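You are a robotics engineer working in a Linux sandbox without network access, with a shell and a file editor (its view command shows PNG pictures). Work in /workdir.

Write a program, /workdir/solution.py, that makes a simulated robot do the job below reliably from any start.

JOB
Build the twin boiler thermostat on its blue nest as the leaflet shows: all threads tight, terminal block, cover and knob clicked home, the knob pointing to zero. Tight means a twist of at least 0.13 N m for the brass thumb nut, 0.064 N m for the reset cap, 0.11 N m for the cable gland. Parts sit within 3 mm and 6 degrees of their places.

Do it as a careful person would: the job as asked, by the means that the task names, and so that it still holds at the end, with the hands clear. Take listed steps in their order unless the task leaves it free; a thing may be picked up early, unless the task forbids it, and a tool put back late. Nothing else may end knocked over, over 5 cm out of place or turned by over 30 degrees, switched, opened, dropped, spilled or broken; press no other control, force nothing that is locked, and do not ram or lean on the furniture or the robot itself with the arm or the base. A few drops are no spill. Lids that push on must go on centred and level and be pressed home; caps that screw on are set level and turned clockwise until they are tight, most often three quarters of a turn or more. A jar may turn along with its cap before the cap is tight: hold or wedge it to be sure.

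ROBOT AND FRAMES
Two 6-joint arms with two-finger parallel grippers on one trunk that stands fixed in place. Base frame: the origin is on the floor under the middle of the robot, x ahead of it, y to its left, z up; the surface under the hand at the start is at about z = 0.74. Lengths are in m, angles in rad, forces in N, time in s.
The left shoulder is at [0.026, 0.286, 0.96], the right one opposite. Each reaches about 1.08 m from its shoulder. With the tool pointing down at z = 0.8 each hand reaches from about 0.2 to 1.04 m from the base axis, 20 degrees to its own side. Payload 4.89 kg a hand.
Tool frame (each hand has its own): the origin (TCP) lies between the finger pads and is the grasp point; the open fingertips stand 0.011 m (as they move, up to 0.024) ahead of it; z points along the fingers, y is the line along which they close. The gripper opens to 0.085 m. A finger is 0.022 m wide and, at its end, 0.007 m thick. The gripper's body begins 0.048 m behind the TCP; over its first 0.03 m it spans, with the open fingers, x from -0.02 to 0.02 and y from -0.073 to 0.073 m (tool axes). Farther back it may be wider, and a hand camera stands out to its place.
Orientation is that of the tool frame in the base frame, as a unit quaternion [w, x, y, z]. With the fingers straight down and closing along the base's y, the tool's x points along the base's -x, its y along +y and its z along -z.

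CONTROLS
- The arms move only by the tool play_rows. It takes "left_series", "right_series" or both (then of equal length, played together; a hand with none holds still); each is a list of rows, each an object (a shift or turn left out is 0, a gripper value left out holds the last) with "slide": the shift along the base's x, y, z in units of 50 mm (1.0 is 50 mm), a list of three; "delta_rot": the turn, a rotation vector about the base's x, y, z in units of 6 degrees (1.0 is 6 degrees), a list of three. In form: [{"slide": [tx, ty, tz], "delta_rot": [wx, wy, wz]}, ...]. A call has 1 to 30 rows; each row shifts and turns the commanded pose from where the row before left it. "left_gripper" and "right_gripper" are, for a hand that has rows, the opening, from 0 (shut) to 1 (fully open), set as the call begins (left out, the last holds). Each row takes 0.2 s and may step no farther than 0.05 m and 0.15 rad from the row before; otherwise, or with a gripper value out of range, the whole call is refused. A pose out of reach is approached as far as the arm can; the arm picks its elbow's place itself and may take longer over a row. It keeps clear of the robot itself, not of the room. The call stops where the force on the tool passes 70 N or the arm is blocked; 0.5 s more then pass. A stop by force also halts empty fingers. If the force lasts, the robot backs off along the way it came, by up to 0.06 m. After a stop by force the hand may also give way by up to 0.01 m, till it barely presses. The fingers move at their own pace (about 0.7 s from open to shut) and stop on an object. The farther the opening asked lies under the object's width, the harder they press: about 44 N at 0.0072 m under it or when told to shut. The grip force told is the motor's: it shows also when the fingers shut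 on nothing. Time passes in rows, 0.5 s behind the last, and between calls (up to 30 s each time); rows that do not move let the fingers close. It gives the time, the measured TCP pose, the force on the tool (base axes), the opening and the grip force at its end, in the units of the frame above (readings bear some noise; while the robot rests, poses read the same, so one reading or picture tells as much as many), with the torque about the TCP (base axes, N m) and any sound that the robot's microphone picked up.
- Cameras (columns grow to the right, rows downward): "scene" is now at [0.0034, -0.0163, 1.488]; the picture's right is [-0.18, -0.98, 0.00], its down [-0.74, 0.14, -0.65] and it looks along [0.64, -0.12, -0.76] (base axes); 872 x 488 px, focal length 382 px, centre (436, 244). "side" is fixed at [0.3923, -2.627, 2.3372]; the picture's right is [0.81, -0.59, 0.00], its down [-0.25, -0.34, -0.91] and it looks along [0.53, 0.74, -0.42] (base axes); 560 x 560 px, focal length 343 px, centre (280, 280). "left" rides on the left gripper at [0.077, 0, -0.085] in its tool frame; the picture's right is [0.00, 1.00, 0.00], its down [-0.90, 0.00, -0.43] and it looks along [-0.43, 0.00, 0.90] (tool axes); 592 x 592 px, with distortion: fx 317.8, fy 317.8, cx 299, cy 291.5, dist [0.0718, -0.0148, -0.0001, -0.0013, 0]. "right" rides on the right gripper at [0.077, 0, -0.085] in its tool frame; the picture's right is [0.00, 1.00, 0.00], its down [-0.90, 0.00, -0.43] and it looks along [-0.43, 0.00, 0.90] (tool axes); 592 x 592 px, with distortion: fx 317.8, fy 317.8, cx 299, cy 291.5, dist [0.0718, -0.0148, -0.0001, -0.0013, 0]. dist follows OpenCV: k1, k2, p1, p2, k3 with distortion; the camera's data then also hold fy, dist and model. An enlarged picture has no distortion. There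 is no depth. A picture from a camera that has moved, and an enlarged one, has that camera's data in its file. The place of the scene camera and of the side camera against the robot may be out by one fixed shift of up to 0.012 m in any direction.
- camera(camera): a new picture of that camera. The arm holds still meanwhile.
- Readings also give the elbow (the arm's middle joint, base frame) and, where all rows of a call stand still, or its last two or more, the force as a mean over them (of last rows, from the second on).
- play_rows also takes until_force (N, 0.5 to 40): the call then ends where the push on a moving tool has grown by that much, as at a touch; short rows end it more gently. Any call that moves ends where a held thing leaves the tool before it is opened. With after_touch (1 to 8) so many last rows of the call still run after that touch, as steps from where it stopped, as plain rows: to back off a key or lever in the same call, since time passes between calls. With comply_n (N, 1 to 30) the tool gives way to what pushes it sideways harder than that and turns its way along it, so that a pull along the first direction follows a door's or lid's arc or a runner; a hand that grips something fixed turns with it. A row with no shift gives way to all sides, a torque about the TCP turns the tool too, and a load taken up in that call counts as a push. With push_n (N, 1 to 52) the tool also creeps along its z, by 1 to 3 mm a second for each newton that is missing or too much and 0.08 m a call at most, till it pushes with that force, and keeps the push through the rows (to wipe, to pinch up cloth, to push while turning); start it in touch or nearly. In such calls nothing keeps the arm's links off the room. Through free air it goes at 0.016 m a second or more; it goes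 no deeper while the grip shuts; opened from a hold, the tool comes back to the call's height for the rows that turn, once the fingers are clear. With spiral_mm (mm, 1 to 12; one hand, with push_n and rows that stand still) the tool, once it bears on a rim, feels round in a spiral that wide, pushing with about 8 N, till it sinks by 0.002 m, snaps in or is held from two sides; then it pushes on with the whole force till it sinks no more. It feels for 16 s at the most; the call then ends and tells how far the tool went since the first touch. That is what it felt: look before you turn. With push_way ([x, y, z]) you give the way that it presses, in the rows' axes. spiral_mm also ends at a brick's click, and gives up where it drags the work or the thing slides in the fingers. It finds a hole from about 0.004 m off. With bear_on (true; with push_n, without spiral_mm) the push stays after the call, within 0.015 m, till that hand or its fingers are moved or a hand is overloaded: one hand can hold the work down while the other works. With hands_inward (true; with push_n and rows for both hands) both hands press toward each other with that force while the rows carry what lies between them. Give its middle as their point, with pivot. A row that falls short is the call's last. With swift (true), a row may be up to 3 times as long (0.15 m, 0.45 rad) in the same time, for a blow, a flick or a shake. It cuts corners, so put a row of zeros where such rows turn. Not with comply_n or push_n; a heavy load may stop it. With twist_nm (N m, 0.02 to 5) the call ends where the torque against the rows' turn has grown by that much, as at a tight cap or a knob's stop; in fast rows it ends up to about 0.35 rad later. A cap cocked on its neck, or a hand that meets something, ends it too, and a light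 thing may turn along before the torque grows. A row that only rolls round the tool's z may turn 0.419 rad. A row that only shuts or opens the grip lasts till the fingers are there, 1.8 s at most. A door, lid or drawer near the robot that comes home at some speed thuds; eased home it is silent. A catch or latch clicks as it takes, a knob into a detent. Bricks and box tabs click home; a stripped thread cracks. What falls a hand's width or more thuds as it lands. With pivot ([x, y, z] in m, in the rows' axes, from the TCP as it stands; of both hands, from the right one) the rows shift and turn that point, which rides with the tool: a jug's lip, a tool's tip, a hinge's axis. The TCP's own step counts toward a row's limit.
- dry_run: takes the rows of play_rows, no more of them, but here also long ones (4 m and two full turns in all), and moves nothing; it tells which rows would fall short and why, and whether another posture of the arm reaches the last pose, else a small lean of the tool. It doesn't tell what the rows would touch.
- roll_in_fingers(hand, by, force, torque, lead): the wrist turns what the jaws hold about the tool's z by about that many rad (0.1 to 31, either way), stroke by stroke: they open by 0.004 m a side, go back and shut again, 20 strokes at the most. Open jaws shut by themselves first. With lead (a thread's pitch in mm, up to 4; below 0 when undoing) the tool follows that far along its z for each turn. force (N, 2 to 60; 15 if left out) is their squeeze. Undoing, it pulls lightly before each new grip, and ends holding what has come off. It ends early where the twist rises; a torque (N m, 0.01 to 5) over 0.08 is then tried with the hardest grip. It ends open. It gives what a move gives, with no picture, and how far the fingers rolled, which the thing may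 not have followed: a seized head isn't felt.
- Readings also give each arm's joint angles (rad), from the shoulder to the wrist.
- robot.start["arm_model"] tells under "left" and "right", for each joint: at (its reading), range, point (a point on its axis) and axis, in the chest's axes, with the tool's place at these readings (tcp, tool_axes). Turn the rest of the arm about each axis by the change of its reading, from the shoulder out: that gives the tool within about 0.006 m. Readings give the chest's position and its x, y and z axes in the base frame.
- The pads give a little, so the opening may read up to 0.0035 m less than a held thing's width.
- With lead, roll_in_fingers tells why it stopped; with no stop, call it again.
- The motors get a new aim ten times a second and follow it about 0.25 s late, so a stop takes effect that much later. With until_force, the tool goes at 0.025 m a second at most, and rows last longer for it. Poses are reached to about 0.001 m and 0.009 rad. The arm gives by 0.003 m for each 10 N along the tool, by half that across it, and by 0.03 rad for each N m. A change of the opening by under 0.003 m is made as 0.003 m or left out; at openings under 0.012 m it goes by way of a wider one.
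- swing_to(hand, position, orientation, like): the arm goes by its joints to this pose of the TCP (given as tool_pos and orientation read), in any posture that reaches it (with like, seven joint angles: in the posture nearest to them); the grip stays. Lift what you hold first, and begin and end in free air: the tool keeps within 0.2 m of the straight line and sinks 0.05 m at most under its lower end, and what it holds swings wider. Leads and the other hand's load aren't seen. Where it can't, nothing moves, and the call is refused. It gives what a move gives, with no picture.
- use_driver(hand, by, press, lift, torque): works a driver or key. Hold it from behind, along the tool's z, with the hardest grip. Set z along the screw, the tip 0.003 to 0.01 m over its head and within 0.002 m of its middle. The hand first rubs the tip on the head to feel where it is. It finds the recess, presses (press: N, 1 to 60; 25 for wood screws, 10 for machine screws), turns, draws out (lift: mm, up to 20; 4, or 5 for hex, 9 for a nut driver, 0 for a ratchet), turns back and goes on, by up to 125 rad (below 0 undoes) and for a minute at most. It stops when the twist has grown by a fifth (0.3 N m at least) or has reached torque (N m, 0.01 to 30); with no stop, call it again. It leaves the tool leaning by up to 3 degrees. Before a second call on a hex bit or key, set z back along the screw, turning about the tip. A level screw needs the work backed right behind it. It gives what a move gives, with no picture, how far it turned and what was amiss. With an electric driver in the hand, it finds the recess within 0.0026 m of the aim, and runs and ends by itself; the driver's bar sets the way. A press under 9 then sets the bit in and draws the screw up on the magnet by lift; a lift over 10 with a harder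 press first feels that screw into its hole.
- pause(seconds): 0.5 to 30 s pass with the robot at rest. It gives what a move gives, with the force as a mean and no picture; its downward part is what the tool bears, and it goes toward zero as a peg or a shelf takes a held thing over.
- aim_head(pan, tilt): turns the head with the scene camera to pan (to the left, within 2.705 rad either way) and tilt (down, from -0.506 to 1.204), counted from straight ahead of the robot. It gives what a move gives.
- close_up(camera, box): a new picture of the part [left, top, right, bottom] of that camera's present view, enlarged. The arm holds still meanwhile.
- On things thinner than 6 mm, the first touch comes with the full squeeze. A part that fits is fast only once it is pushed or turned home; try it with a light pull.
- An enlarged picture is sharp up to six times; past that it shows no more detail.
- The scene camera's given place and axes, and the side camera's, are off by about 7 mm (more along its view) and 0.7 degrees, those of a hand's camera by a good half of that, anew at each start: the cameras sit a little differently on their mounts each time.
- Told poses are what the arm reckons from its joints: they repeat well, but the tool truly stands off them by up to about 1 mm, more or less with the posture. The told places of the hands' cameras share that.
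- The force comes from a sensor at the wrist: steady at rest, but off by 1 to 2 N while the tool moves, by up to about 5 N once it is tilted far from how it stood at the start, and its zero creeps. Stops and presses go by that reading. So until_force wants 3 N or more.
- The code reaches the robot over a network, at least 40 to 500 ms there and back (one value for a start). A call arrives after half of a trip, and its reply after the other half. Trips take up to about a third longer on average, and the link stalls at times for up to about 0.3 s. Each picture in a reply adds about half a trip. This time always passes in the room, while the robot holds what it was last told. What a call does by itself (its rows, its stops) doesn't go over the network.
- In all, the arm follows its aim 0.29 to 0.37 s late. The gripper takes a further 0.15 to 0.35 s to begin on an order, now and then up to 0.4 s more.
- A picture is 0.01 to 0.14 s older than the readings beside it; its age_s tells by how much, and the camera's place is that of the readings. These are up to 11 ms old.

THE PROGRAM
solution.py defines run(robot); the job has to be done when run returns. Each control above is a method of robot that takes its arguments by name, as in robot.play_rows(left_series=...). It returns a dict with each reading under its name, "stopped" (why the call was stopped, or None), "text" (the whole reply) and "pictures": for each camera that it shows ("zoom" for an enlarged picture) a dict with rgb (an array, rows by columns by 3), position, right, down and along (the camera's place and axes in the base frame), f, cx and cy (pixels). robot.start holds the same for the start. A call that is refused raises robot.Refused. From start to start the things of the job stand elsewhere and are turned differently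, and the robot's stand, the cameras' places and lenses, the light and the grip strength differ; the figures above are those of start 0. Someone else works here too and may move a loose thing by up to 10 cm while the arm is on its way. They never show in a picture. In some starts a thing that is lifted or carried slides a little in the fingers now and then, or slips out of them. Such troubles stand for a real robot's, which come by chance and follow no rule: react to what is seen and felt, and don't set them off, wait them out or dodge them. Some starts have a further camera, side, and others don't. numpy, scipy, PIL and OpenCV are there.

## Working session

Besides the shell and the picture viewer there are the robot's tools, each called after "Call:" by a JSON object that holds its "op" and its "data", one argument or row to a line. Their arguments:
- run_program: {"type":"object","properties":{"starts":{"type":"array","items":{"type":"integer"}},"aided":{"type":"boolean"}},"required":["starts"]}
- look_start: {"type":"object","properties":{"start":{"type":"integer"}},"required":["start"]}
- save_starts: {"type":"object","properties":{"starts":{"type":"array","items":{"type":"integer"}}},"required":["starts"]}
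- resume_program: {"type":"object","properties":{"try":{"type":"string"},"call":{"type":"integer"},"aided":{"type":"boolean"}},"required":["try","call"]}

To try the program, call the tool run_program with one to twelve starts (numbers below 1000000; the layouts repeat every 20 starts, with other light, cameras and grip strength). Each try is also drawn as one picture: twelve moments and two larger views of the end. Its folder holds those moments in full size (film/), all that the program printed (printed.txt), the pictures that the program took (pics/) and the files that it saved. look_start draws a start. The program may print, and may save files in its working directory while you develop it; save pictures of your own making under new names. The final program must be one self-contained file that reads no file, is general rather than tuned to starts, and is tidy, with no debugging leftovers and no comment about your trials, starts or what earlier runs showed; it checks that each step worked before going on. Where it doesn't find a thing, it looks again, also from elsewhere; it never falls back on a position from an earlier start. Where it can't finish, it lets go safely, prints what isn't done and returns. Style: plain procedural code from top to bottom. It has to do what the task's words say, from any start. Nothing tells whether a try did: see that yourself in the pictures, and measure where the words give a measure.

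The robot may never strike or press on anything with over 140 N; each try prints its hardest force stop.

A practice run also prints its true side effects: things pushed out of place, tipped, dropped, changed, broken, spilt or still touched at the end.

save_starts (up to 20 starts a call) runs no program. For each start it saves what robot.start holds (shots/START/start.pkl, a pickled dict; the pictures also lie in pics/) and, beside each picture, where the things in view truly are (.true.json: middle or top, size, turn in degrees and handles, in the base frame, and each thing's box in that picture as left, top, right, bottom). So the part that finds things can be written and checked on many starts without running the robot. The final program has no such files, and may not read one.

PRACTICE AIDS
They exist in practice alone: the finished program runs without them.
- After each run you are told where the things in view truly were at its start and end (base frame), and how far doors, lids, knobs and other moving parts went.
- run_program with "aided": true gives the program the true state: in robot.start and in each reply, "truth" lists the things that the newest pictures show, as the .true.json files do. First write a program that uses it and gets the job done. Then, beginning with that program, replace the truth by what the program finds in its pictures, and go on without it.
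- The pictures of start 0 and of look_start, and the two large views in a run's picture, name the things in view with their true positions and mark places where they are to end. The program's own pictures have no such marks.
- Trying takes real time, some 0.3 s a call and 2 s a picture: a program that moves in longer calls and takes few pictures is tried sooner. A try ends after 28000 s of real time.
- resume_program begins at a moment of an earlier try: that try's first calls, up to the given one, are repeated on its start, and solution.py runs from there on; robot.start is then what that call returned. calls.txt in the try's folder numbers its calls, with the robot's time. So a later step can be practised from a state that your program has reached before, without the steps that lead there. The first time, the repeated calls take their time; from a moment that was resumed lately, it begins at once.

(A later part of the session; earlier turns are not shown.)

View /workdir/runs/025_start86/film.png

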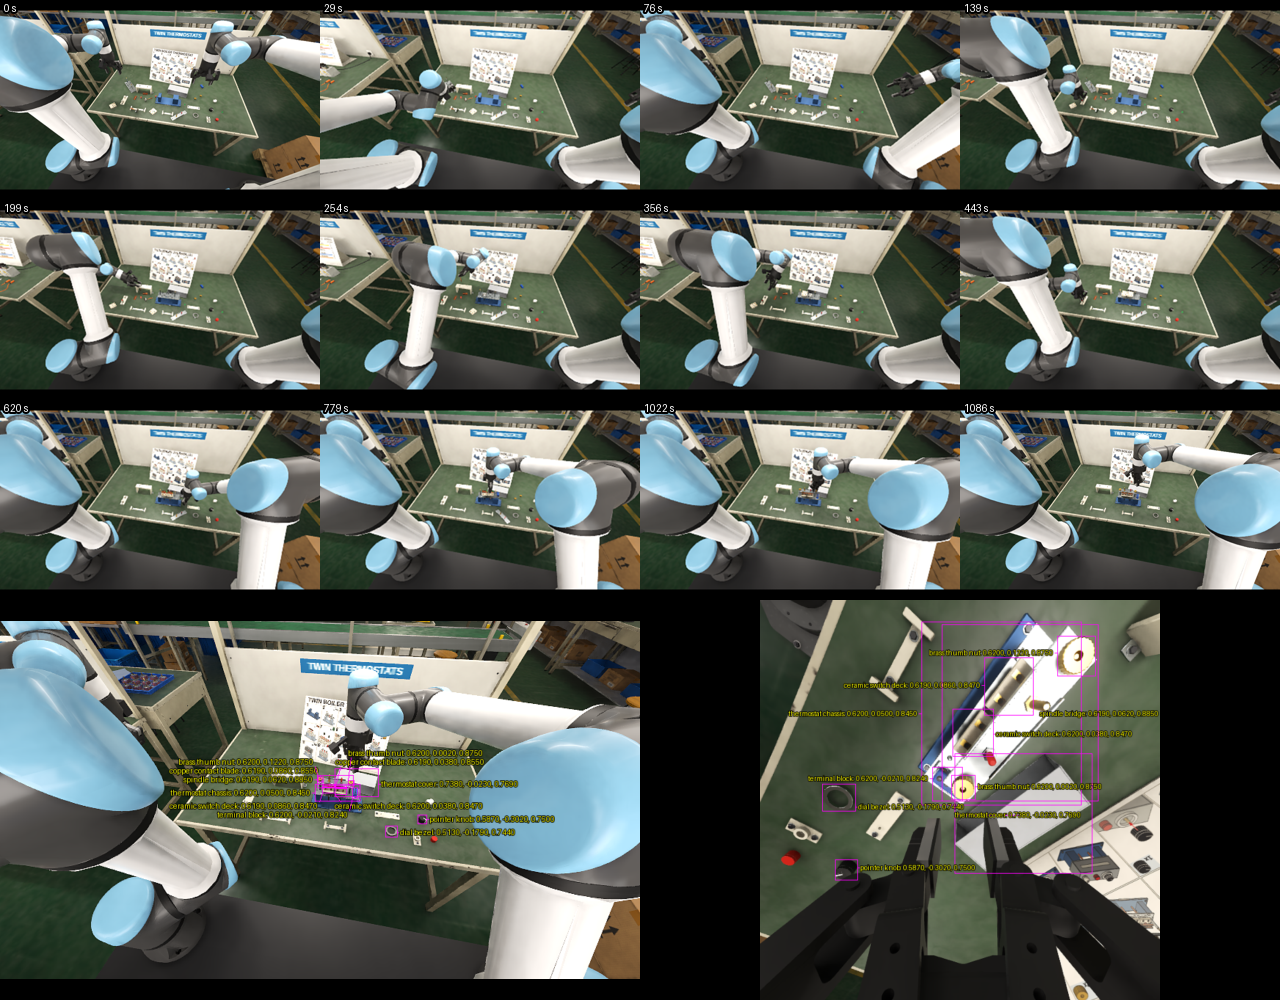

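Call:
{"op": "run_program", "data": {
  "starts": [87,88,89,90,91,92,93,94]
}}

```text
start 87: the program ran to its end; ended at 1580 s after 753 calls; force stops 0; side effects: none; picture: runs/026_start87/film.png
truly, at the start (base frame, m): thermostat chassis middle [0.508, 0.191, 0.783], turned -100.0 degrees; bulb sensor middle [0.548, 0.0, 0.751], turned 20.0 degrees; ceramic switch deck middle [0.718, 0.337, 0.755], turned -22.0 degrees; push pin middle [0.641, 0.231, 0.75], turned 132.0 degrees; copper contact blade middle [0.543, 0.419, 0.744], turned 2.0 degrees; return spring middle [0.702, 0.055, 0.747], turned -113.0 degrees; bulb sensor middle [0.628, 0.468, 0.751], turned -9.0 degrees; ceramic switch deck middle [0.779, 0.194, 0.755], turned -99.0 degrees; push pin middle [0.741, 0.111, 0.75], turned 116.0 degrees; copper contact blade middle [0.481, 0.409, 0.744], turned 130.0 degrees; return spring middle [0.758, -0.276, 0.747], turned 49.0 degrees; spindle bridge middle [0.493, -0.002, 0.767], turned -90.0 degrees; dial bezel middle [0.666, -0.511, 0.744], turned 103.0 degrees; terminal block middle [0.748, 0.003, 0.748], turned -141.0 degrees; brass thumb nut middle [0.417, -0.073, 0.745], turned 108.0 degrees; brass thumb nut middle [0.703, -0.205, 0.745], turned -114.0 degrees
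truly, at the end (base frame, m): thermostat chassis middle [0.62, -0.05, 0.845], turned -90.0 degrees; bulb sensor middle [0.62, -0.014, 0.791], turned 7.0 degrees; ceramic switch deck middle [0.62, -0.013, 0.847], turned -91.0 degrees; push pin middle [0.621, -0.063, 0.84], turned 43.0 degrees; copper contact blade middle [0.62, -0.062, 0.855], turned -88.0 degrees; return spring middle [0.62, -0.029, 0.859], turned -30.0 degrees; bulb sensor middle [0.62, -0.062, 0.791], turned -72.0 degrees; ceramic switch deck middle [0.62, -0.063, 0.847], turned -89.0 degrees; copper contact blade middle [0.62, -0.013, 0.855], turned 88.0 degrees; return spring middle [0.62, -0.08, 0.859], turned 112.0 degrees; spindle bridge middle [0.621, -0.038, 0.885], turned -90.0 degrees; dial bezel middle [0.621, -0.014, 0.891], turned 148.0 degrees; terminal block middle [0.62, -0.121, 0.824], turned -90.0 degrees; brass thumb nut middle [0.62, -0.098, 0.875], turned -141.0 degrees; brass thumb nut middle [0.62, 0.022, 0.875], turned -18.0 degrees; thermostat cover middle [0.62, -0.05, 0.854], turned -90.0 degrees
 w10 z8.8 0>0 way1.0 to SEAT 1s
      insert spring True h[0.64] off[0.26 0.18] calls1
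  [346 t704 r886] spring [226. 139.   7.] up[ 0. -0.  1.] right w10 z8.8 0>0 way1.0 to SEAT 1s
      insert spring True h[0.13] off[-0.02  0.17] calls1
  [368 t744 r934] terminal [-53. 128.   8.] up[-0.01  0.    1.  ] right w40 z6.6 1>0 way1.0 to SEAT 1s
      insert terminal True h[1.59] off[0.53 0.23] calls1
    [389 t783 r991] PRESS ON terminal
  [394 t794 r1016] bridge [ -48. -127.   27.] up[ 0.12 -0.    0.99] right w31 z-1.7 7>0 way1.0 to SEAT 3s
      insert bridge True h[0.38] off[-0.09 -0.01] calls1
  [415 t830 r1064] nut [155.  83.   5.] up[ 0.03 -0.01  1.  ] right w20 z3.7 2>0 way1.0 to SEAT 0s
      insert nut True h[4.8] off[-0.03  0.4 ] calls1
      tighten nut 0.179 calls10
      screw nut True turned 6.00
  [471 t962 r1332] nut [  23. -204.    5.] up[-0.05  0.02  1.  ] right w20 z3.7 3>0 way1.0 to SEAT 0s
      insert nut True h[5.1] off[ 0.33 -0.18] calls1
      tighten nut 0.191 calls11
      screw nut True turned 5.99
  [528 t1096 r1593] cover [253. 247.  29.] up[-0.    1.    0.01] right w71 z35.6 45>45 way1.0 to [220. 130.  88.] up[1. 0. 0.] 9s
  [547 t1142 r1642] cover [220. 130.  88.] up[1. 0. 0.] right w58 z63.1 45>45 way1.0 to [220. 130.  38.] up[0. 0. 1.] 9s
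  [566 t1187 r1686] cover [220. 130.  39.] up[-0.  0.  1.] right w58 z51.0 0>0 way1.0 to SEAT 0s
      insert cover True h[1.13] off[-0.25  0.61] calls1
  [588 t1230 r1754] gland [ 254. -137.   11.] up[ 1.   -0.01 -0.02] right w23 z11.1 46>45 way1.0 to gland ring 8s
  [609 t1274 r1790] gland [ 325. -125.   19.] up[ 0.01 -0.    1.  ] right w23 z11.3 0>0 way1.0 to SEAT 0s
      insert gland True h[4.55] off[0.21 0.74] calls1
      tighten gland 0.160 calls5
      screw gland True turned 2.94
  [648 t1357 r1942] cap [  90. -162.    8.] up[-0.01 -0.01  1.  ] right w21 z5.0 1>0 way1.0 to SEAT 1s
      insert cap True h[2.86] off[ 0.26 -0.36] calls1
      tighten cap 0.110 calls8
      screw cap True turned 3.00
  [690 t1445 r2111] bezel [461.  46.   3.] up[ 0.01 -0.    1.  ] right w44 z1.7 0>0 way1.0 to SEAT 1s
      insert bezel True h[0.07] off[ 0.65 -0.13] calls1
  [711 t1484 r2175] knob [ 85. -85.  10.] up[ 0.01 -0.01  1.  ] right w28 z7.4 6>7 way1.0 to [ 140. -120.   11.] up[0. 0. 1.] 22s
  [730 t1531 r2220] knob [ 140. -120.   11.] up[ 0. -0.  1.] right w28 z7.5 0>0 way1.0 to SEAT 1s
      insert knob True h[2.27] off[-0.08  0.03] calls1
The thermostat is built.
[753 t1580 r2284] end rss 252

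start 88: the program ran to its end; ended at 1481 s after 886 calls; force stops 0; side effects: none; picture: runs/026_start88/film.png
truly, at the start (base frame, m): thermostat chassis middle [0.495, 0.285, 0.783], turned -90.0 degrees; bulb sensor middle [0.81, 0.386, 0.751], turned -119.0 degrees; ceramic switch deck middle [0.464, 0.452, 0.755], turned 106.0 degrees; push pin middle [0.605, 0.329, 0.75], turned 117.0 degrees; copper contact blade middle [0.678, 0.512, 0.744], turned -51.0 degrees; return spring middle [0.511, 0.165, 0.747], turned 30.0 degrees; bulb sensor middle [0.603, 0.187, 0.755], turned -155.0 degrees; ceramic switch deck middle [0.721, 0.095, 0.755], turned 19.0 degrees; push pin middle [0.444, 0.175, 0.75], turned 169.0 degrees; copper contact blade middle [0.547, 0.279, 0.744], turned 155.0 degrees; return spring middle [0.635, -0.097, 0.747], turned 66.0 degrees; spindle bridge middle [0.539, 0.088, 0.768], turned 5.0 degrees; dial bezel middle [0.623, -0.286, 0.744], turned 178.0 degrees; terminal block middle [0.491, -0.138, 0.748], turned -11.0 degrees; brass thumb nut middle [0.683, -0.123, 0.745], turned 1.0 degrees; brass thumb nut middle [0.778, -0.244, 0.745], turned -3.0 degrees
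truly, at the end (base frame, m): thermostat chassis middle [0.62, 0.05, 0.845], turned -90.0 degrees; bulb sensor middle [0.62, 0.037, 0.791], turned -134.0 degrees; ceramic switch deck middle [0.62, 0.085, 0.847], turned -90.0 degrees; push pin middle [0.62, 0.037, 0.84], turned 27.0 degrees; copper contact blade middle [0.62, 0.038, 0.855], turned -91.0 degrees; return spring middle [0.62, 0.069, 0.859], turned 30.0 degrees; bulb sensor middle [0.62, 0.085, 0.791], turned -88.0 degrees; ceramic switch deck middle [0.62, 0.038, 0.847], turned -91.0 degrees; push pin middle [0.62, 0.085, 0.84], turned 94.0 degrees; copper contact blade middle [0.62, 0.085, 0.855], turned 91.0 degrees; spindle bridge middle [0.62, 0.062, 0.885], turned -90.0 degrees; dial bezel middle [0.62, 0.086, 0.891], turned -153.0 degrees; thermostat cover middle [0.62, 0.05, 0.854], turned -90.0 degrees; pointer knob middle [0.62, 0.086, 0.901], turned -91.0 degrees; reset cap middle [0.62, 0.038, 0.895], turned -148.0 degrees; cable gland middle [0.62, -0.014, 0.898], turned -43.0 degrees
ght w10 z6.7 0>0 way1.0 to [-100. -130.    5.] up[1. 0. 0.] 4s
  [450 t747 r1016] spring [ -99. -129.    5.] up[ 0.87 -0.48  0.03] left w10 z5.4 58>30 way1.0 to spring pegs 4s
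  [472 t782 r1053] spring [190. -27.  10.] up[-0.01  0.    1.  ] left w10 z8.8 1>0 way1.0 to SEAT 1s
      insert spring True h[-0.64] off[ 0.94 -0.22] calls1
  [493 t807 r1092] terminal [ 188. -129.    8.] up[ 0. -0.  1.] left w40 z6.6 0>0 way1.0 to SEAT 1s
      insert terminal True h[1.53] off[-0.08  0.31] calls1
  [515 t836 r1137] bridge [459. -49.  19.] up[0. 0. 1.] right w31 z2.8 0>0 way1.0 to SEAT 0s
      insert bridge True h[0.75] off[ 0.49 -0.66] calls1
  [537 t868 r1177] nut [294. 158.   5.] up[ 0. -0.  1.] right w20 z2.2 0>0 way1.0 to SEAT 0s
      insert nut True h[5.03] off[-0.36 -0.38] calls1
      tighten nut 0.199 calls16
      screw nut True turned 5.99
  [599 t986 r1413] nut [173.  64.   5.] up[0. 0. 1.] right w20 z2.2 0>0 way1.0 to SEAT 0s
      insert nut True h[4.89] off[0.17 0.24] calls1
      tighten nut 0.210 calls17
      screw nut True turned 5.99
  [662 t1103 r1670] cover [ 80. 151.  29.] up[-0.  1. -0.] right w71 z35.6 45>45 way1.0 to [180.  60.  88.] up[1. 0. 0.] 10s
      in hand cover True scores [] pads[-0.07 -0.06  0.5 ] r[ 0.11 -0.23  0.02] n663 gap71.0
  [681 t1139 r1715] cover [179.  60.  88.] up[1. 0. 0.] right w58 z63.1 45>45 way1.0 to [210. 100.  38.] up[0. 0. 1.] 11s
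  [700 t1177 r1754] cover [210. 100.  38.] up[-0. -0.  1.] right w58 z51.0 0>0 way1.0 to SEAT 0s
      insert cover True h[1.18] off[-0.06  0.29] calls1
  [722 t1211 r1815] gland [187. -85.  11.] up[ 0.92  0.38 -0.03] right w23 z12.2 62>30 way1.0 to gland ring 8s
  [743 t1247 r1848] gland [ 324. -126.   19.] up[0. 0. 1.] right w23 z11.3 0>0 way1.0 to SEAT 0s
      insert gland True h[4.13] off[0.36 0.39] calls1
      tighten gland 0.191 calls8
      screw gland True turned 2.97
  [785 t1318 r2000] cap [392.  19.   8.] up[ 0.   -0.01  1.  ] right w21 z5.0 1>0 way1.0 to SEAT 0s
      insert cap True h[2.87] off[ 0.47 -0.02] calls1
      tighten cap 0.022 calls12
      tighten cap 0.110 calls7
      screw cap True turned 3.36
  [842 t1413 r2190] bezel [337.   4.   4.] up[ 0. -0.  1.] right w44 z1.7 0>0 way1.0 to SEAT 1s
      insert bezel True h[0.57] off[0.4  0.02] calls1
  [863 t1443 r2225] knob [ 431. -149.   10.] up[ 0.   -0.02  1.  ] right w28 z7.5 1>0 way1.0 to SEAT 2s
      insert knob True h[2.78] off[-0.27  0.38] calls1
The thermostat is built.
[886 t1481 r2276] end rss 253

start 89: the program ran to its end; ended at 1469 s after 845 calls; force stops 0; side effects: none; picture: runs/026_start89/film.png
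truly, at the start (base frame, m): thermostat chassis middle [0.589, 0.103, 0.783], turned -63.0 degrees; bulb sensor middle [0.853, 0.265, 0.751], turned 106.0 degrees; ceramic switch deck middle [0.826, -0.062, 0.755], turned 41.0 degrees; copper contact blade middle [0.761, 0.103, 0.744], turned 103.0 degrees; return spring middle [0.65, -0.369, 0.747], turned -171.0 degrees; bulb sensor middle [0.743, -0.075, 0.758], turned -49.0 degrees; ceramic switch deck middle [0.715, 0.238, 0.755], turned -15.0 degrees; copper contact blade middle [0.708, 0.107, 0.744], turned 162.0 degrees; return spring middle [0.673, -0.51, 0.747], turned -98.0 degrees; spindle bridge middle [0.604, -0.202, 0.758], turned 153.0 degrees; dial bezel middle [0.896, -0.269, 0.744], turned 43.0 degrees; terminal block middle [0.613, -0.494, 0.748], turned 9.0 degrees; brass thumb nut middle [0.561, -0.035, 0.745], turned -46.0 degrees; brass thumb nut middle [0.548, -0.479, 0.745], turned 11.0 degrees; thermostat cover middle [0.824, -0.241, 0.769], turned 51.0 degrees; pointer knob middle [0.59, -0.347, 0.75], turned -11.0 degrees
truly, at the end (base frame, m): thermostat chassis middle [0.72, -0.1, 0.845], turned -90.0 degrees; bulb sensor middle [0.72, -0.112, 0.791], turned -89.0 degrees; copper contact blade middle [0.72, -0.064, 0.855], turned -89.0 degrees; bulb sensor middle [0.72, -0.064, 0.791], turned 58.0 degrees; ceramic switch deck middle [0.72, -0.064, 0.847], turned -89.0 degrees; copper contact blade middle [0.72, -0.113, 0.855], turned 90.0 degrees; spindle bridge middle [0.72, -0.088, 0.885], turned -90.0 degrees; dial bezel middle [0.72, -0.064, 0.891], turned 73.0 degrees; brass thumb nut middle [0.72, -0.028, 0.875], turned 43.0 degrees; thermostat cover middle [0.72,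 -0.1, 0.854], turned -90.0 degrees; pointer knob middle [0.72, -0.064, 0.901], turned -90.0 degrees; reset cap middle [0.72, -0.112, 0.895], turned -146.0 degrees; cable gland middle [0.72, -0.164, 0.898], turned 158.0 degrees
159.    5.] up[-0.05  0.02  1.  ] right w20 z3.7 3>0 way1.0 to SEAT 0s
      insert nut True h[4.58] off[-0.1  0.5] calls1
      tighten nut 0.171 calls29
      screw nut True turned 6.02
  [530 t888 r1336] nut [ 380. -172.    5.] up[-0.05 -0.06  1.  ] right w20 z3.7 4>0 way1.0 to SEAT 0s
      insert nut True h[4.91] off[0.72 0.08] calls1
      tighten nut 0.230 calls6
      screw nut True turned 6.01
  [582 t1004 r1553] cover [141. 104.  29.] up[ 0.    1.   -0.01] right w71 z35.6 45>45 way1.0 to [430.  40.  88.] up[-1.  0.  0.] 6s
  [601 t1040 r1594] cover [431.  40.  88.] up[-1.  0.  0.] right w58 z63.1 45>45 way1.0 to [430.  40.  38.] up[0. 0. 1.] 6s
  [620 t1076 r1628] cover [431.  41.  39.] up[-0. -0.  1.] right w58 z51.0 0>0 way1.0 to SEAT 0s
      in hand cover True scores [] pads[-0.05  0.11  3.18] r[-0.01 -0.13 -0.12] n916 gap58.0
    [631 t1095 r1650] PUT FAILED cover held
    [631 t1095 r1650] SET ASIDE cover gap58.0
    [650 t1131 r1692] CHECK moved False in place 0.52 d[-0.05 -0.56  0.12] r[0.07 0.18 0.11] 4 views 3s
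  [650 t1131 r1693] cover [430.  41.  39.] up[-0.  0.  1.] right w58 z51.0 0>0 way1.0 to SEAT 0s
      insert cover True h[0.97] off[0.4  0.87] calls1
  [672 t1171 r1757] gland [ 180. -173.   11.] up[ 0.52 -0.85 -0.02] right w23 z11.1 46>45 way1.0 to gland ring 8s
  [693 t1208 r1788] gland [ 324. -125.   19.] up[ 0. -0.  1.] right w23 z11.3 0>0 way1.0 to SEAT 0s
      in hand gland True scores [] pads[-0.02 -0.    2.99] r[ 0.03  0.09 -0.08] n790 gap22.4
    [704 t1223 r1803] PUT FAILED gland held
    [704 t1223 r1803] SET ASIDE gland gap22.4
    [723 t1255 r1836] CHECK moved False in place 0.55 d[ 0.41 -0.31 -0.21] r[-0.07  0.06  0.12] 3 views 3s
  [723 t1255 r1837] gland [ 324. -125.   19.] up[ 0. -0.  1.] right w23 z11.3 0>0 way1.0 to SEAT 0s
      insert gland True h[4.04] off[0.03 1.05] calls1
      tighten gland 0.160 calls6
      screw gland True turned 2.95
  [763 t1330 r1989] cap [473. -98.   8.] up[-0.   -0.01  1.  ] right w21 z5.0 0>0 way1.0 to SEAT 1s
      insert cap True h[2.94] off[0.28 0.16] calls1
      tighten cap 0.120 calls4
      screw cap True turned 2.98
  [801 t1400 r2124] bezel [169. 177.   3.] up[-0.  0.  1.] right w44 z1.7 0>0 way1.0 to SEAT 3s
      insert bezel True h[-0.37] off[0.03 0.58] calls1
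  [822 t1430 r2161] knob [ 247. -131.   10.] up[0.   0.01 1.  ] right w28 z7.5 0>0 way1.0 to SEAT 3s
      insert knob True h[2.52] off[0.28 0.11] calls1
The thermostat is built.
[845 t1469 r2223] end rss 314

start 90: the program ran to its end; ended at 1603 s after 827 calls; force stops 0; side effects: none; picture: runs/026_start90/film.png
truly, at the start (base frame, m): thermostat chassis middle [0.621, 0.233, 0.775], turned 54.0 degrees; bulb sensor middle [0.932, 0.362, 0.751], turned 138.0 degrees; ceramic switch deck middle [0.728, 0.424, 0.755], turned 119.0 degrees; push pin middle [0.723, 0.139, 0.75], turned 92.0 degrees; copper contact blade middle [0.592, 0.411, 0.744], turned 101.0 degrees; return spring middle [0.733, -0.079, 0.747], turned -97.0 degrees; bulb sensor middle [0.832, 0.181, 0.751], turned 2.0 degrees; ceramic switch deck middle [0.502, -0.22, 0.755], turned 153.0 degrees; push pin middle [0.578, 0.418, 0.75], turned -41.0 degrees; copper contact blade middle [0.644, 0.139, 0.744], turned -162.0 degrees; return spring middle [0.833, -0.049, 0.747], turned -11.0 degrees; spindle bridge middle [0.766, 0.037, 0.763], turned -14.0 degrees; dial bezel middle [0.783, -0.462, 0.744], turned -172.0 degrees; terminal block middle [0.615, -0.384, 0.748], turned 131.0 degrees; brass thumb nut middle [0.589, -0.301, 0.745], turned -108.0 degrees; brass thumb nut middle [0.498, -0.323, 0.745], turned 66.0 degrees
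truly, at the end (base frame, m): thermostat chassis middle [0.67, -0.05, 0.845], turned -90.0 degrees; bulb sensor middle [0.67, -0.063, 0.791], turned -169.0 degrees; ceramic switch deck middle [0.67, -0.063, 0.847], turned -91.0 degrees; push pin middle [0.67, -0.063, 0.84], turned 15.0 degrees; copper contact blade middle [0.67, -0.063, 0.855], turned -92.0 degrees; return spring middle [0.67, -0.029, 0.859], turned -34.0 degrees; bulb sensor middle [0.67, -0.015, 0.791], turned 68.0 degrees; push pin middle [0.67, -0.015, 0.84], turned -148.0 degrees; copper contact blade middle [0.67, -0.015, 0.855], turned 89.0 degrees; return spring middle [0.669, -0.079, 0.859], turned 30.0 degrees; spindle bridge middle [0.67, -0.038, 0.885], turned -90.0 degrees; dial bezel middle [0.67, -0.015, 0.891], turned 147.0 degrees; thermostat cover middle [0.67, -0.05, 0.854], turned -90.0 degrees; pointer knob middle [0.671, -0.014, 0.901], turned -92.0 degrees; reset cap middle [0.67, -0.062, 0.895], turned 137.0 degrees; cable gland middle [0.67, -0.114, 0.898], turned -50.0 degrees
 [ 140. -130.   88.] up[-1.  0. -0.] right w58 z63.1 45>45 way1.0 to [230. 100.  38.] up[0. 0. 1.] 8s
  [599 t1153 r1691] cover [230. 100.  38.] up[0. 0. 1.] right w58 z51.0 0>0 way1.0 to SEAT 0s
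    [608 t1168 r1705] TAKE FAILED cover held
    [608 t1168 r1705] SET ASIDE cover gap0.0
    [611 t1173 r1708] LOOK FOR cover [229. 100. 107.] up[-0.01  0.    1.  ] tumbled
      search cover 2s e0.62 c0.92 [231. 101.  39.] up[-0.  0.  1.]
      search cover anyhow 6s e0.62 c0.92 [231. 101.  39.] up[-0.  0.  1.]
    [617 t1188 r1729] -> [231. 101.  39.] up[-0.  0.  1.]
  [617 t1188 r1729] cover [231. 101.  39.] up[-0.  0.  1.] right w58 z51.0 0>0 way1.0 to SEAT 0s
      insert cover True h[1.34] off[0.65 0.95] calls1
  [639 t1235 r1797] gland [110. 167.  12.] up[ 1.    0.02 -0.02] right w23 z17.2 31>60 way1.0 to gland ring 9s
  [660 t1271 r1831] gland [ 326. -124.   19.] up[0.01 0.   1.  ] right w23 z11.3 0>0 way1.0 to SEAT 0s
      insert gland True h[3.67] off[0.48 0.14] calls1
      tighten gland 0.160 calls6
      screw gland True turned 2.98
  [700 t1348 r1977] cap [ 377. -168.    7.] up[-0.   -0.01  1.  ] right w21 z5.0 0>0 way1.0 to SEAT 1s
      insert cap True h[4.26] off[ 0.24 -0.55] calls1
      tighten cap 0.020 calls12
      tighten cap 0.112 calls6
      screw cap True turned 3.33
  [756 t1454 r2183] bezel [411. 114.   4.] up[0.   0.01 1.  ] right w44 z1.7 1>0 way1.0 to SEAT 3s
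      travel failed right bring 1 calls stopped in row 10 (right hand): the held thing left the tool; the commanded pose is now the measured one
    [766 t1474 r2199] PUT FAILED bezel held
    [766 t1474 r2199] SET ASIDE bezel gap0.0
    [769 t1479 r2202] LOOK FOR bezel [ 71.  27. 195.] up[-0.01  0.    1.  ] tumbled
      search bezel 1s e0.78 c0.50 [146.   6.   4.] up[-0.   -0.02  1.  ]
      search bezel anyhow 3s e0.78 c0.50 [146.   6.   4.] up[-0.01  0.02  1.  ]
    [775 t1492 r2217] -> [146.   6.   4.] up[-0. -0.  1.]
    [782 t1518 r2239] CHECK moved False in place 0.54 d[-0.3  -0.34 -0.2 ] r[ 0.03 -0.04  0.04] 3 views 4s
  [782 t1518 r2241] bezel [146.   6.   4.] up[-0. -0.  1.] right w44 z3.4 7>7 way1.0 to SEAT 1s
      insert bezel True h[-0.06] off[ 0.22 -0.58] calls1
  [804 t1560 r2284] knob [371.  10.  10.] up[-0.01 -0.01  1.  ] right w28 z7.5 1>0 way1.0 to SEAT 1s
      in hand knob True scores [] pads[-0.05  0.05 -0.99] r[-0.42 -0.56  0.65] n723 gap28.4
      insert knob True h[2.47] off[ 0.34 -0.44] calls1
The thermostat is built.
[827 t1603 r2341] end rss 308

start 91: the program ran to its end; ended at 1694 s after 904 calls; force stops 0; side effects: none; picture: runs/026_start91/film.png
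truly, at the start (base frame, m): thermostat chassis middle [0.543, 0.088, 0.773], turned 91.0 degrees; bulb sensor middle [0.745, 0.436, 0.751], turned 91.0 degrees; ceramic switch deck middle [0.555, 0.377, 0.755], turned 11.0 degrees; push pin middle [0.802, 0.088, 0.75], turned -35.0 degrees; copper contact blade middle [0.843, 0.433, 0.744], turned -83.0 degrees; return spring middle [0.691, -0.203, 0.747], turned -52.0 degrees; bulb sensor middle [0.685, -0.051, 0.755], turned 146.0 degrees; ceramic switch deck middle [0.862, 0.205, 0.755], turned 169.0 degrees; push pin middle [0.639, 0.309, 0.75], turned -128.0 degrees; copper contact blade middle [0.547, 0.304, 0.744], turned -116.0 degrees; return spring middle [0.634, -0.285, 0.747], turned -157.0 degrees; spindle bridge middle [0.536, -0.096, 0.758], turned -98.0 degrees; dial bezel middle [0.749, -0.523, 0.744], turned -80.0 degrees; terminal block middle [0.596, -0.301, 0.748], turned 158.0 degrees; brass thumb nut middle [0.621, 0.066, 0.745], turned 157.0 degrees; brass thumb nut middle [0.582, -0.433, 0.745], turned -11.0 degrees
truly, at the end (base frame, m): thermostat chassis middle [0.72, -0.05, 0.845], turned -90.0 degrees; bulb sensor middle [0.72, -0.062, 0.791], turned -105.0 degrees; ceramic switch deck middle [0.72, -0.014, 0.847], turned -89.0 degrees; push pin middle [0.72, -0.015, 0.84], turned 145.0 degrees; copper contact blade middle [0.72, -0.015, 0.855], turned 91.0 degrees; return spring middle [0.72, -0.079, 0.859], turned -82.0 degrees; bulb sensor middle [0.72, -0.014, 0.791], turned 63.0 degrees; ceramic switch deck middle [0.72, -0.062, 0.847], turned -90.0 degrees; push pin middle [0.72, -0.062, 0.84], turned -114.0 degrees; copper contact blade middle [0.72, -0.062, 0.855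], turned 90.0 degrees; spindle bridge middle [0.72, -0.038, 0.885], turned -90.0 degrees; dial bezel middle [0.72, -0.014, 0.891], turned -38.0 degrees; terminal block middle [0.72, -0.121, 0.824], turned -90.0 degrees; brass thumb nut middle [0.72, 0.022, 0.875], turned 83.0 degrees; thermostat cover middle [0.72, -0.05, 0.854], turned -90.0 degrees; pointer knob middle [0.72, -0.014, 0.901], turned -90.0 degrees
 29.] up[-0.  1.  0.] right w71 z35.6 45>45 way1.0 to [ 450. -100.   88.] up[-1.  0.  0.] 9s
  [643 t1228 r1779] cover [449. -99.  88.] up[-1.  0.  0.] right w58 z63.1 45>45 way1.0 to [ 450. -100.   38.] up[0. 0. 1.] 8s
      in hand cover True scores [] pads[-0.2  -0.03  0.34] r[-0.02  0.38  0.  ] n906 gap58.1
  [662 t1263 r1811] cover [ 451. -100.   39.] up[ 0. -0.  1.] right w58 z51.0 0>0 way1.0 to SEAT 0s
      insert cover True h[0.29] off[ 0.27 -0.36] calls1
  [684 t1300 r1874] gland [ 79. -91.  11.] up[ 0.51 -0.86 -0.01] right w23 z20.5 14>14 way1.0 to [ 450. -100.   12.] up[ 1.    0.   -0.02] 6s
      in hand gland True scores [] pads[-0.16 -0.03 -0.59] r[-0.27 -0.57 -0.03] n832 gap23.0
  [703 t1333 r1912] gland [ 451. -103.   11.] up[ 0.51 -0.86 -0.02] right w23 z11.1 46>45 way1.0 to gland ring 6s
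  [724 t1365 r1945] gland [ 323. -126.   19.] up[ 0.01 -0.    1.  ] right w23 z11.3 0>0 way1.0 to SEAT 0s
      insert gland True h[3.85] off[0.12 1.42] calls1
      tighten gland 0.170 calls5
      screw gland True turned 2.97
  [763 t1438 r2089] cap [293.  30.   8.] up[ 0. -0.  1.] right w21 z5.0 0>0 way1.0 to SEAT 1s
      in hand cap True scores [] pads[-0.   0.1  2.4] r[-0.13  0.1   0.33] n708 gap20.7
    [774 t1454 r2104] PUT FAILED cap held
    [774 t1454 r2104] SET ASIDE cap gap20.7
    [793 t1489 r2143] CHECK moved False in place 0.61 d[-0.17 -0.38 -0.4 ] r[-0.05  0.08 -0.18] 4 views 6s
  [793 t1489 r2145] cap [ 140. -121.    8.] up[0. 0. 1.] right w21 z5.0 0>0 way1.0 to SEAT 1s
      insert cap True h[2.6] off[ 0.39 -0.36] calls1
      tighten cap 0.130 calls9
      screw cap True turned 3.00
  [836 t1573 r2294] bezel [474.  29.   4.] up[ 0.01 -0.    1.  ] right w44 z1.7 0>0 way1.0 to SEAT 1s
    [845 t1588 r2306] TAKE FAILED bezel held
    [845 t1588 r2306] SET ASIDE bezel gap24.6
    [848 t1593 r2309] LOOK FOR bezel [473.  28.  73.] up[ 0. -0.  1.] tumbled
      search bezel 1s e0.78 c0.50 [473.  29.   4.] up[ 0. -0.  1.]
      search bezel anyhow 5s e0.78 c0.50 [473.  29.   4.] up[ 0. -0.  1.]
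    [856 t1609 r2327] -> [473.  29.   4.] up[ 0. -0.  1.]
  [856 t1609 r2328] bezel [473.  29.   4.] up[ 0. -0.  1.] right w44 z1.7 0>0 way1.0 to SEAT 1s
      insert bezel True h[-0.19] off[0.01 0.34] calls1
  [877 t1646 r2367] knob [330. 198.  10.] up[ 0.01 -0.01  1.  ] right w28 z7.5 1>0 way1.0 to SEAT 1s
      insert knob True h[2.24] off[-0.07  0.16] calls1
    [898 t1680 r2422] PRESS ON knob
The thermostat is built.
[904 t1694 r2446] end rss 326

start 92: the program ran to its end; ended at 2061 s after 1141 calls; force stops 0; side effects: none; picture: runs/026_start92/film.png
truly, at the start (base frame, m): thermostat chassis middle [0.713, -0.194, 0.782], turned 48.0 degrees; bulb sensor middle [0.949, -0.148, 0.751], turned -154.0 degrees; ceramic switch deck middle [0.951, -0.334, 0.755], turned 126.0 degrees; push pin middle [0.643, -0.344, 0.75], turned 104.0 degrees; copper contact blade middle [0.73, -0.344, 0.744], turned -165.0 degrees; return spring middle [0.48, -0.454, 0.747], turned -94.0 degrees; bulb sensor middle [1.082, -0.357, 0.751], turned -27.0 degrees; ceramic switch deck middle [0.6, -0.372, 0.755], turned -48.0 degrees; copper contact blade middle [0.819, -0.059, 0.744], turned -154.0 degrees; return spring middle [0.576, -0.728, 0.747], turned 62.0 degrees; spindle bridge middle [0.78, -0.485, 0.758], turned 20.0 degrees; dial bezel middle [0.301, -0.712, 0.744], turned -122.0 degrees; terminal block middle [0.504, -0.68, 0.748], turned -135.0 degrees; brass thumb nut middle [0.402, -0.487, 0.745], turned 89.0 degrees; brass thumb nut middle [0.666, -0.606, 0.745], turned -54.0 degrees; thermostat cover middle [0.359, -0.84, 0.769], turned 23.0 degrees
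truly, at the end (base frame, m): thermostat chassis middle [0.615, -0.474, 0.845], turned -135.0 degrees; bulb sensor middle [0.64, -0.448, 0.791], turned 166.0 degrees; push pin middle [0.641, -0.448, 0.84], turned -166.0 degrees; copper contact blade middle [0.607, -0.483, 0.855], turned -135.0 degrees; bulb sensor middle [0.606, -0.482, 0.791], turned 180.0 degrees; ceramic switch deck middle [0.641, -0.449, 0.847], turned -135.0 degrees; copper contact blade middle [0.641, -0.449, 0.855], turned -135.0 degrees; spindle bridge middle [0.624, -0.466, 0.885], turned -135.0 degrees; dial bezel middle [0.301, -0.712, 0.744], turned -122.0 degrees; terminal block middle [0.565, -0.524, 0.824], turned 45.0 degrees; brass thumb nut middle [0.581, -0.508, 0.875], turned 134.0 degrees; thermostat cover middle [0.615, -0.474, 0.854], turned -135.0 degrees; pointer knob middle [0.377, -0.547, 0.75], turned 128.0 degrees; reset cap middle [0.541, -0.612, 0.748], turned 110.0 degrees; cable gland middle [0.701, -1.063, 0.752], turned 98.0 degrees
 0.  0.] right w58 z63.1 45>45 way1.0 to [220. 150.  38.] up[0. 0. 1.] 5s
  [614 t1038 r1505] cover [220. 150.  38.] up[0. 0. 1.] right w58 z51.0 0>0 way1.0 to SEAT 0s
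      insert cover True h[0.53] off[ 0.06 -0.13] calls1
  [636 t1071 r1560] gland [  3. 100.  11.] up[ 1.    0.   -0.02] right w23 z20.5 14>14 way1.0 to [220. 150.  12.] up[ 1.    0.   -0.02] 6s
  [655 t1100 r1594] gland [223. 150.  11.] up[ 1.    0.   -0.02] right w23 z11.1 46>45 way1.0 to gland ring 6s
    [665 t1120 r1610] PRACTICE DROP gland [260.  28.  89.] up[0.7  0.14 0.7 ]
      travel failed right bring 3 calls t: 1123.0
left_tool_pos: [0.4198, 0.6185, 1.1001]
left_orientation: [0.0, 0.0, 1.0, -0.002]
left_ft_force: [0.8, 0.0, -0.9]
left_mean force: [0.44, 0.06, -0.83]
    [667 t1123 r1612] PUT FAILED gland held
    [667 t1123 r1612] SET ASIDE gland gap0.0
    [670 t1127 r1615] LOOK FOR gland [260.  28.  89.] up[0.7  0.14 0.7 ] tumbled
      search gland 0s None
      search gland anyhow 0s None
      search gland 0s None
      search gland anyhow 2s None
      search gland 2s None
      search gland anyhow 7s None
    [732 t1235 r1720] -> False
    [732 t1235 r1720] LOOK FOR gland False tumbled
      search gland 2s None
      search gland anyhow 7s None
    [773 t1311 r1794] -> False
    [773 t1311 r1794] LOOK FOR gland False tumbled
      search gland 2s None
      search gland anyhow 6s None
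    [822 t1405 r1881] -> False
    [822 t1405 r1881] LOOK FOR gland False tumbled
      search gland 2s None
      search gland anyhow 5s None
    [863 t1479 r1956] -> False
    [863 t1479 r1956] LOOK FOR gland False tumbled
      search gland 3s None
      search gland anyhow 11s None
    [913 t1581 r2060] -> False
    [913 t1581 r2060] LOOK FOR gland False tumbled
      search gland 3s None
      search gland anyhow 13s None
    [959 t1669 r2150] -> False
    [959 t1669 r2150] LOOK FOR gland False tumbled
      search gland 3s None
      search gland anyhow 8s None
    [1000 t1752 r2233] -> False
    [1000 t1752 r2233] LOOK FOR gland False tumbled
      search gland 3s None
      search gland anyhow 10s None
    [1049 t1852 r2329] -> False
    [1049 t1852 r2329] LOOK FOR gland False tumbled
      search gland 4s None
      search gland anyhow 7s None
    [1090 t1933 r2404] -> False
    [1090 t1933 r2404] LOOK FOR gland False tumbled
      search gland 3s None
      search gland anyhow 11s None
    [1140 t2041 r2505] -> False
Not done: gland, cap, bezel, knob
[1141 t2061 r2516] end rss 282

start 93: the program ran to its end; ended at 2118 s after 1121 calls; force stops 0; side effects: none; picture: runs/026_start93/film.png
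truly, at the start (base frame, m): thermostat chassis middle [0.495, 0.235, 0.783], turned -90.0 degrees; bulb sensor middle [0.594, 0.206, 0.751], turned -16.0 degrees; ceramic switch deck middle [0.472, 0.369, 0.755], turned -161.0 degrees; push pin middle [0.478, 0.446, 0.75], turned 55.0 degrees; return spring middle [0.735, -0.098, 0.747], turned 27.0 degrees; bulb sensor middle [0.56, 0.445, 0.751], turned -157.0 degrees; ceramic switch deck middle [0.856, 0.433, 0.755], turned 151.0 degrees; push pin middle [0.574, 0.05, 0.75], turned 123.0 degrees; copper contact blade middle [0.692, 0.346, 0.744], turned 115.0 degrees; spindle bridge middle [0.698, 0.024, 0.758], turned 87.0 degrees; dial bezel middle [0.508, -0.257, 0.744], turned -143.0 degrees; terminal block middle [0.463, -0.128, 0.748], turned 41.0 degrees; brass thumb nut middle [0.526, 0.082, 0.745], turned 41.0 degrees; brass thumb nut middle [0.777, -0.018, 0.745], turned 74.0 degrees; thermostat cover middle [0.696, -0.312, 0.769], turned 53.0 degrees; pointer knob middle [0.495, -0.428, 0.75], turned -121.0 degrees
truly, at the end (base frame, m): thermostat chassis middle [0.62, 0.0, 0.845], turned -90.0 degrees; bulb sensor middle [0.62, 0.036, 0.791], turned -75.0 degrees; ceramic switch deck middle [0.621, -0.012, 0.847], turned -90.0 degrees; push pin middle [0.621, -0.012, 0.84], turned -53.0 degrees; return spring middle [0.621, -0.028, 0.859], turned -22.0 degrees; bulb sensor middle [0.621, -0.012, 0.791], turned -45.0 degrees; ceramic switch deck middle [0.62, 0.036, 0.847], turned -90.0 degrees; push pin middle [0.62, 0.036, 0.84], turned 17.0 degrees; copper contact blade middle [0.621, -0.012, 0.855], turned 90.0 degrees; spindle bridge middle [0.62, 0.012, 0.885], turned -90.0 degrees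; dial bezel middle [0.62, 0.036, 0.891], turned -113.0 degrees; terminal block middle [0.62, -0.071, 0.824], turned 91.0 degrees; brass thumb nut middle [0.62, -0.048, 0.875], turned 80.0 degrees; thermostat cover middle [0.62, 0.0, 0.854], turned -90.0 degrees; pointer knob middle [0.62, 0.036, 0.901], turned -89.0 degrees; reset cap middle [0.62, -0.012, 0.895], turned 178.0 degrees
0, 0.001]
left_ft_force: [-0.1, 0.5, -0.2]
left_mean force: [-0.13, 0.4, -0.3
    [887 t1672 r2214] PUT FAILED gland held
    [887 t1672 r2214] SET ASIDE gland gap0.0
    [890 t1676 r2217] LOOK FOR gland [246. -58.  89.] up[ 0.47 -0.47  0.75] tumbled
      search gland 1s e0.69 c0.93 [271. -72.  11.] up[ 0.89  0.46 -0.03]
      search gland anyhow 5s e0.69 c0.93 [271. -72.  11.] up[ 0.89  0.46 -0.03]
    [899 t1696 r2239] -> [271. -72.  11.] up[ 0.89  0.46 -0.  ]
  [899 t1696 r2246] gland [271. -72.  11.] up[ 0.89  0.46 -0.  ] right w23 z14.3 47>45 way1.0 to gland ring 7s
  [920 t1737 r2282] gland [ 325. -125.   19.] up[0.01 0.01 1.  ] right w23 z11.3 1>0 way1.0 to SEAT 0s
      insert gland True h[3.77] off[0.69 0.69] calls1
      tighten gland 0.160 calls5
      screw gland True turned 2.95
  [959 t1812 r2409] cap [165.  42.   8.] up[0. 0. 1.] right w21 z5.0 0>0 way1.0 to SEAT 1s
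      insert cap True h[3.13] off[0.19 0.03] calls1
      tighten cap 0.121 calls6
      screw cap True turned 2.99
  [999 t1883 r2546] bezel [ 257. -111.    4.] up[0. 0. 1.] right w44 z1.7 0>0 way1.0 to SEAT 1s
      insert bezel True h[-0.28] off[-0.03 -0.37] calls1
  [1020 t1912 r2582] knob [ 428. -124.   10.] up[-0.01  0.01  1.  ] right w28 z7.5 1>0 way1.0 to SEAT 1s
      travel failed right bring 1 calls stopped in row 4 (right hand): the held thing left the tool; the commanded pose is now the measured one
    [1030 t1928 r2598] PUT FAILED knob held
    [1030 t1928 r2598] SET ASIDE knob gap0.0
    [1033 t1933 r2600] LOOK FOR knob [308. -93. 111.] up[-0.   -0.01  1.  ] tumbled
      search knob 1s e0.49 c0.46 [405. -50.  10.] up[-0.02  0.    1.  ]
      search knob anyhow 4s e0.58 c0.44 [405. -50.  10.] up[-0.01 -0.01 -1.  ]
    [1041 t1947 r2620] -> [405. -50.  11.] up[ 0.03 -0.01 -1.  ]
  [1041 t1947 r2637] knob [405. -50.  11.] up[ 0.03 -0.01 -1.  ] right w28 z10.4 28>60 way1.0 to [ 140. -120.   15.] up[1. 0. 0.] 17s
      in hand knob True scores [] pads[-0.2   0.01  0.31] r[ 0.05 -1.38 -0.  ] n829 gap28.7
  [1060 t2000 r2688] knob [ 140. -117.   15.] up[ 0.98 -0.18  0.02] right w28 z10.2 10>0 way1.0 to [ 140. -120.   15.] up[1. 0. 0.] 10s
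  [1079 t2042 r2734] knob [ 141. -122.   15.] up[ 0.98 -0.18  0.02] right w28 z10.8 45>45 way1.0 to [460.  10.  11.] up[0. 0. 1.] 10s
  [1098 t2080 r2770] knob [460.  11.  11.] up[0. 0. 1.] right w28 z7.5 0>0 way1.0 to SEAT 0s
      insert knob True h[2.11] off[0.2  0.49] calls1
The thermostat is built.
[1121 t2118 r2831] end rss 329

start 94: the program ran to its end; ended at 2558 s after 1237 calls; force stops 0; side effects: tw cover on the floor; picture: runs/026_start94/film.png
truly, at the start (base frame, m): thermostat chassis middle [0.624, 0.14, 0.781], turned 155.0 degrees; bulb sensor middle [0.893, -0.081, 0.751], turned 130.0 degrees; ceramic switch deck middle [0.868, 0.398, 0.755], turned 132.0 degrees; push pin middle [0.765, 0.153, 0.75], turned 110.0 degrees; copper contact blade middle [0.73, 0.102, 0.744], turned -92.0 degrees; return spring middle [0.667, -0.505, 0.747], turned 30.0 degrees; bulb sensor middle [0.867, 0.164, 0.751], turned 59.0 degrees; ceramic switch deck middle [0.94, 0.264, 0.755], turned 5.0 degrees; push pin middle [0.835, 0.035, 0.75], turned -115.0 degrees; copper contact blade middle [0.762, 0.212, 0.744], turned -127.0 degrees; return spring middle [0.81, -0.194, 0.747], turned -61.0 degrees; spindle bridge middle [0.614, -0.2, 0.758], turned -103.0 degrees; dial bezel middle [0.716, -0.456, 0.744], turned -179.0 degrees; terminal block middle [0.629, -0.324, 0.748], turned -97.0 degrees; brass thumb nut middle [0.555, -0.147, 0.745], turned -87.0 degrees; brass thumb nut middle [0.756, -0.216, 0.745], turned 150.0 degrees
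truly, at the end (base frame, m): thermostat chassis middle [0.72, -0.05, 0.845], turned -90.0 degrees; bulb sensor middle [0.72, -0.014, 0.791], turned 76.0 degrees; ceramic switch deck middle [0.72, -0.014, 0.847], turned -90.0 degrees; push pin middle [0.72, -0.014, 0.84], turned 34.0 degrees; copper contact blade middle [0.72, -0.014, 0.855], turned -90.0 degrees; bulb sensor middle [0.72, -0.063, 0.791], turned -45.0 degrees; ceramic switch deck middle [0.72, -0.062, 0.847], turned -91.0 degrees; push pin middle [0.72, -0.062, 0.84], turned 170.0 degrees; copper contact blade middle [0.72, -0.062, 0.855], turned 90.0 degrees; return spring middle [0.72, -0.078, 0.859], turned 12.0 degrees; spindle bridge middle [0.721, -0.038, 0.885], turned -90.0 degrees; dial bezel middle [0.716, -0.456, 0.744], turned -179.0 degrees; terminal block middle [0.72, -0.121, 0.824], turned -91.0 degrees; brass thumb nut middle [0.72, -0.098, 0.875], turned -83.0 degrees; brass thumb nut middle [0.72, 0.022, 0.875], turned -128.0 degrees; thermostat cover middle [0.366, 0.04, 0.038], turned 75.0 degrees
y0.7 to [170. 130.  38.] up[0. 0. 1.] 9s
    [835 t1683 r2260] TAKE FAILED cover lost
    [835 t1683 r2260] LOOK FOR cover [ 1.  2. 45.] up[0.   0.06 1.  ] tumbled
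      search cover 2s None
      search cover anyhow 8s None
    [841 t1698 r2282] -> [ 1.  2. 43.] up[0.01 0.06 1.  ]
  [841 t1698 r2289] cover [ 1.  2. 43.] up[0.01 0.06 1.  ] left w58 z61.3 46>45 way0.7 to [-450.   90.   38.] up[0. 0. 1.] 7s
    [844 t1726 r2305] TAKE FAILED cover lost
    [844 t1726 r2305] LOOK FOR cover [ 1.  2. 43.] up[0.01 0.06 1.  ] tumbled
      search cover 10s None
solution.py:1034: RuntimeWarning: divide by zero encountered in divide
  x, y = points[:, 0] / points[:, 2], points[:, 1] / points[:, 2]
solution.py:1020: RuntimeWarning: invalid value encountered in cast
  places = np.where(valid, (layers * rows + (v + 0.5).astype(int)) * columns + (u + 0.5).astype(int), -maps.size)
      search cover anyhow 19s None
    [890 t1802 r2397] -> [ 1.  2. 42.] up[0.01 0.04 1.  ]
  [890 t1802 r2404] cover [ 1.  2. 42.] up[0.01 0.04 1.  ] right w58 z61.3 45>45 way0.7 to [170. 130.  38.] up[0. 0. 1.] 7s
    [892 t1839 r2426] TAKE FAILED cover lost
    [892 t1839 r2426] LOOK FOR cover [ 1.  2. 42.] up[0.01 0.04 1.  ] tumbled
      search cover 9s None
      search cover anyhow 13s None
    [941 t1923 r2521] -> False
    [941 t1923 r2521] LOOK FOR cover False tumbled
      search cover 11s None
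      search cover anyhow 10s None
    [990 t2030 r2621] -> False
    [990 t2030 r2621] LOOK FOR cover False tumbled
      search cover 3s None
      search cover anyhow 9s None
    [1041 t2145 r2715] -> False
    [1041 t2145 r2715] LOOK FOR cover False tumbled
      search cover 7s None
      search cover anyhow 8s None
    [1088 t2236 r2804] -> False
    [1088 t2236 r2804] LOOK FOR cover False tumbled
      search cover 7s None
      search cover anyhow 8s None
    [1135 t2327 r2891] -> False
    [1135 t2327 r2891] LOOK FOR cover False tumbled
      search cover 6s None
      search cover anyhow 7s None
    [1184 t2421 r2975] -> False
    [1184 t2421 r2975] LOOK FOR cover False tumbled
      search cover 8s None
      search cover anyhow 22s e0.46 c0.23 [ 1. -2. 43.] up[-0.01  0.09  1.  ]
    [1233 t2515 r3075] -> [ 1. -2. 43.] up[-0.01  0.09  1.  ]
  [1233 t2515 r3081] cover [ 1. -2. 43.] up[-0.01  0.09  1.  ] left w58 z61.3 46>45 way0.7 to [170. 130.  38.] up[0. 0. 1.] 6s
    [1236 t2553 r3102] TAKE FAILED cover lost
Not done: cover, gland, cap, bezel, knob
[1237 t2558 r3105] end rss 352
```

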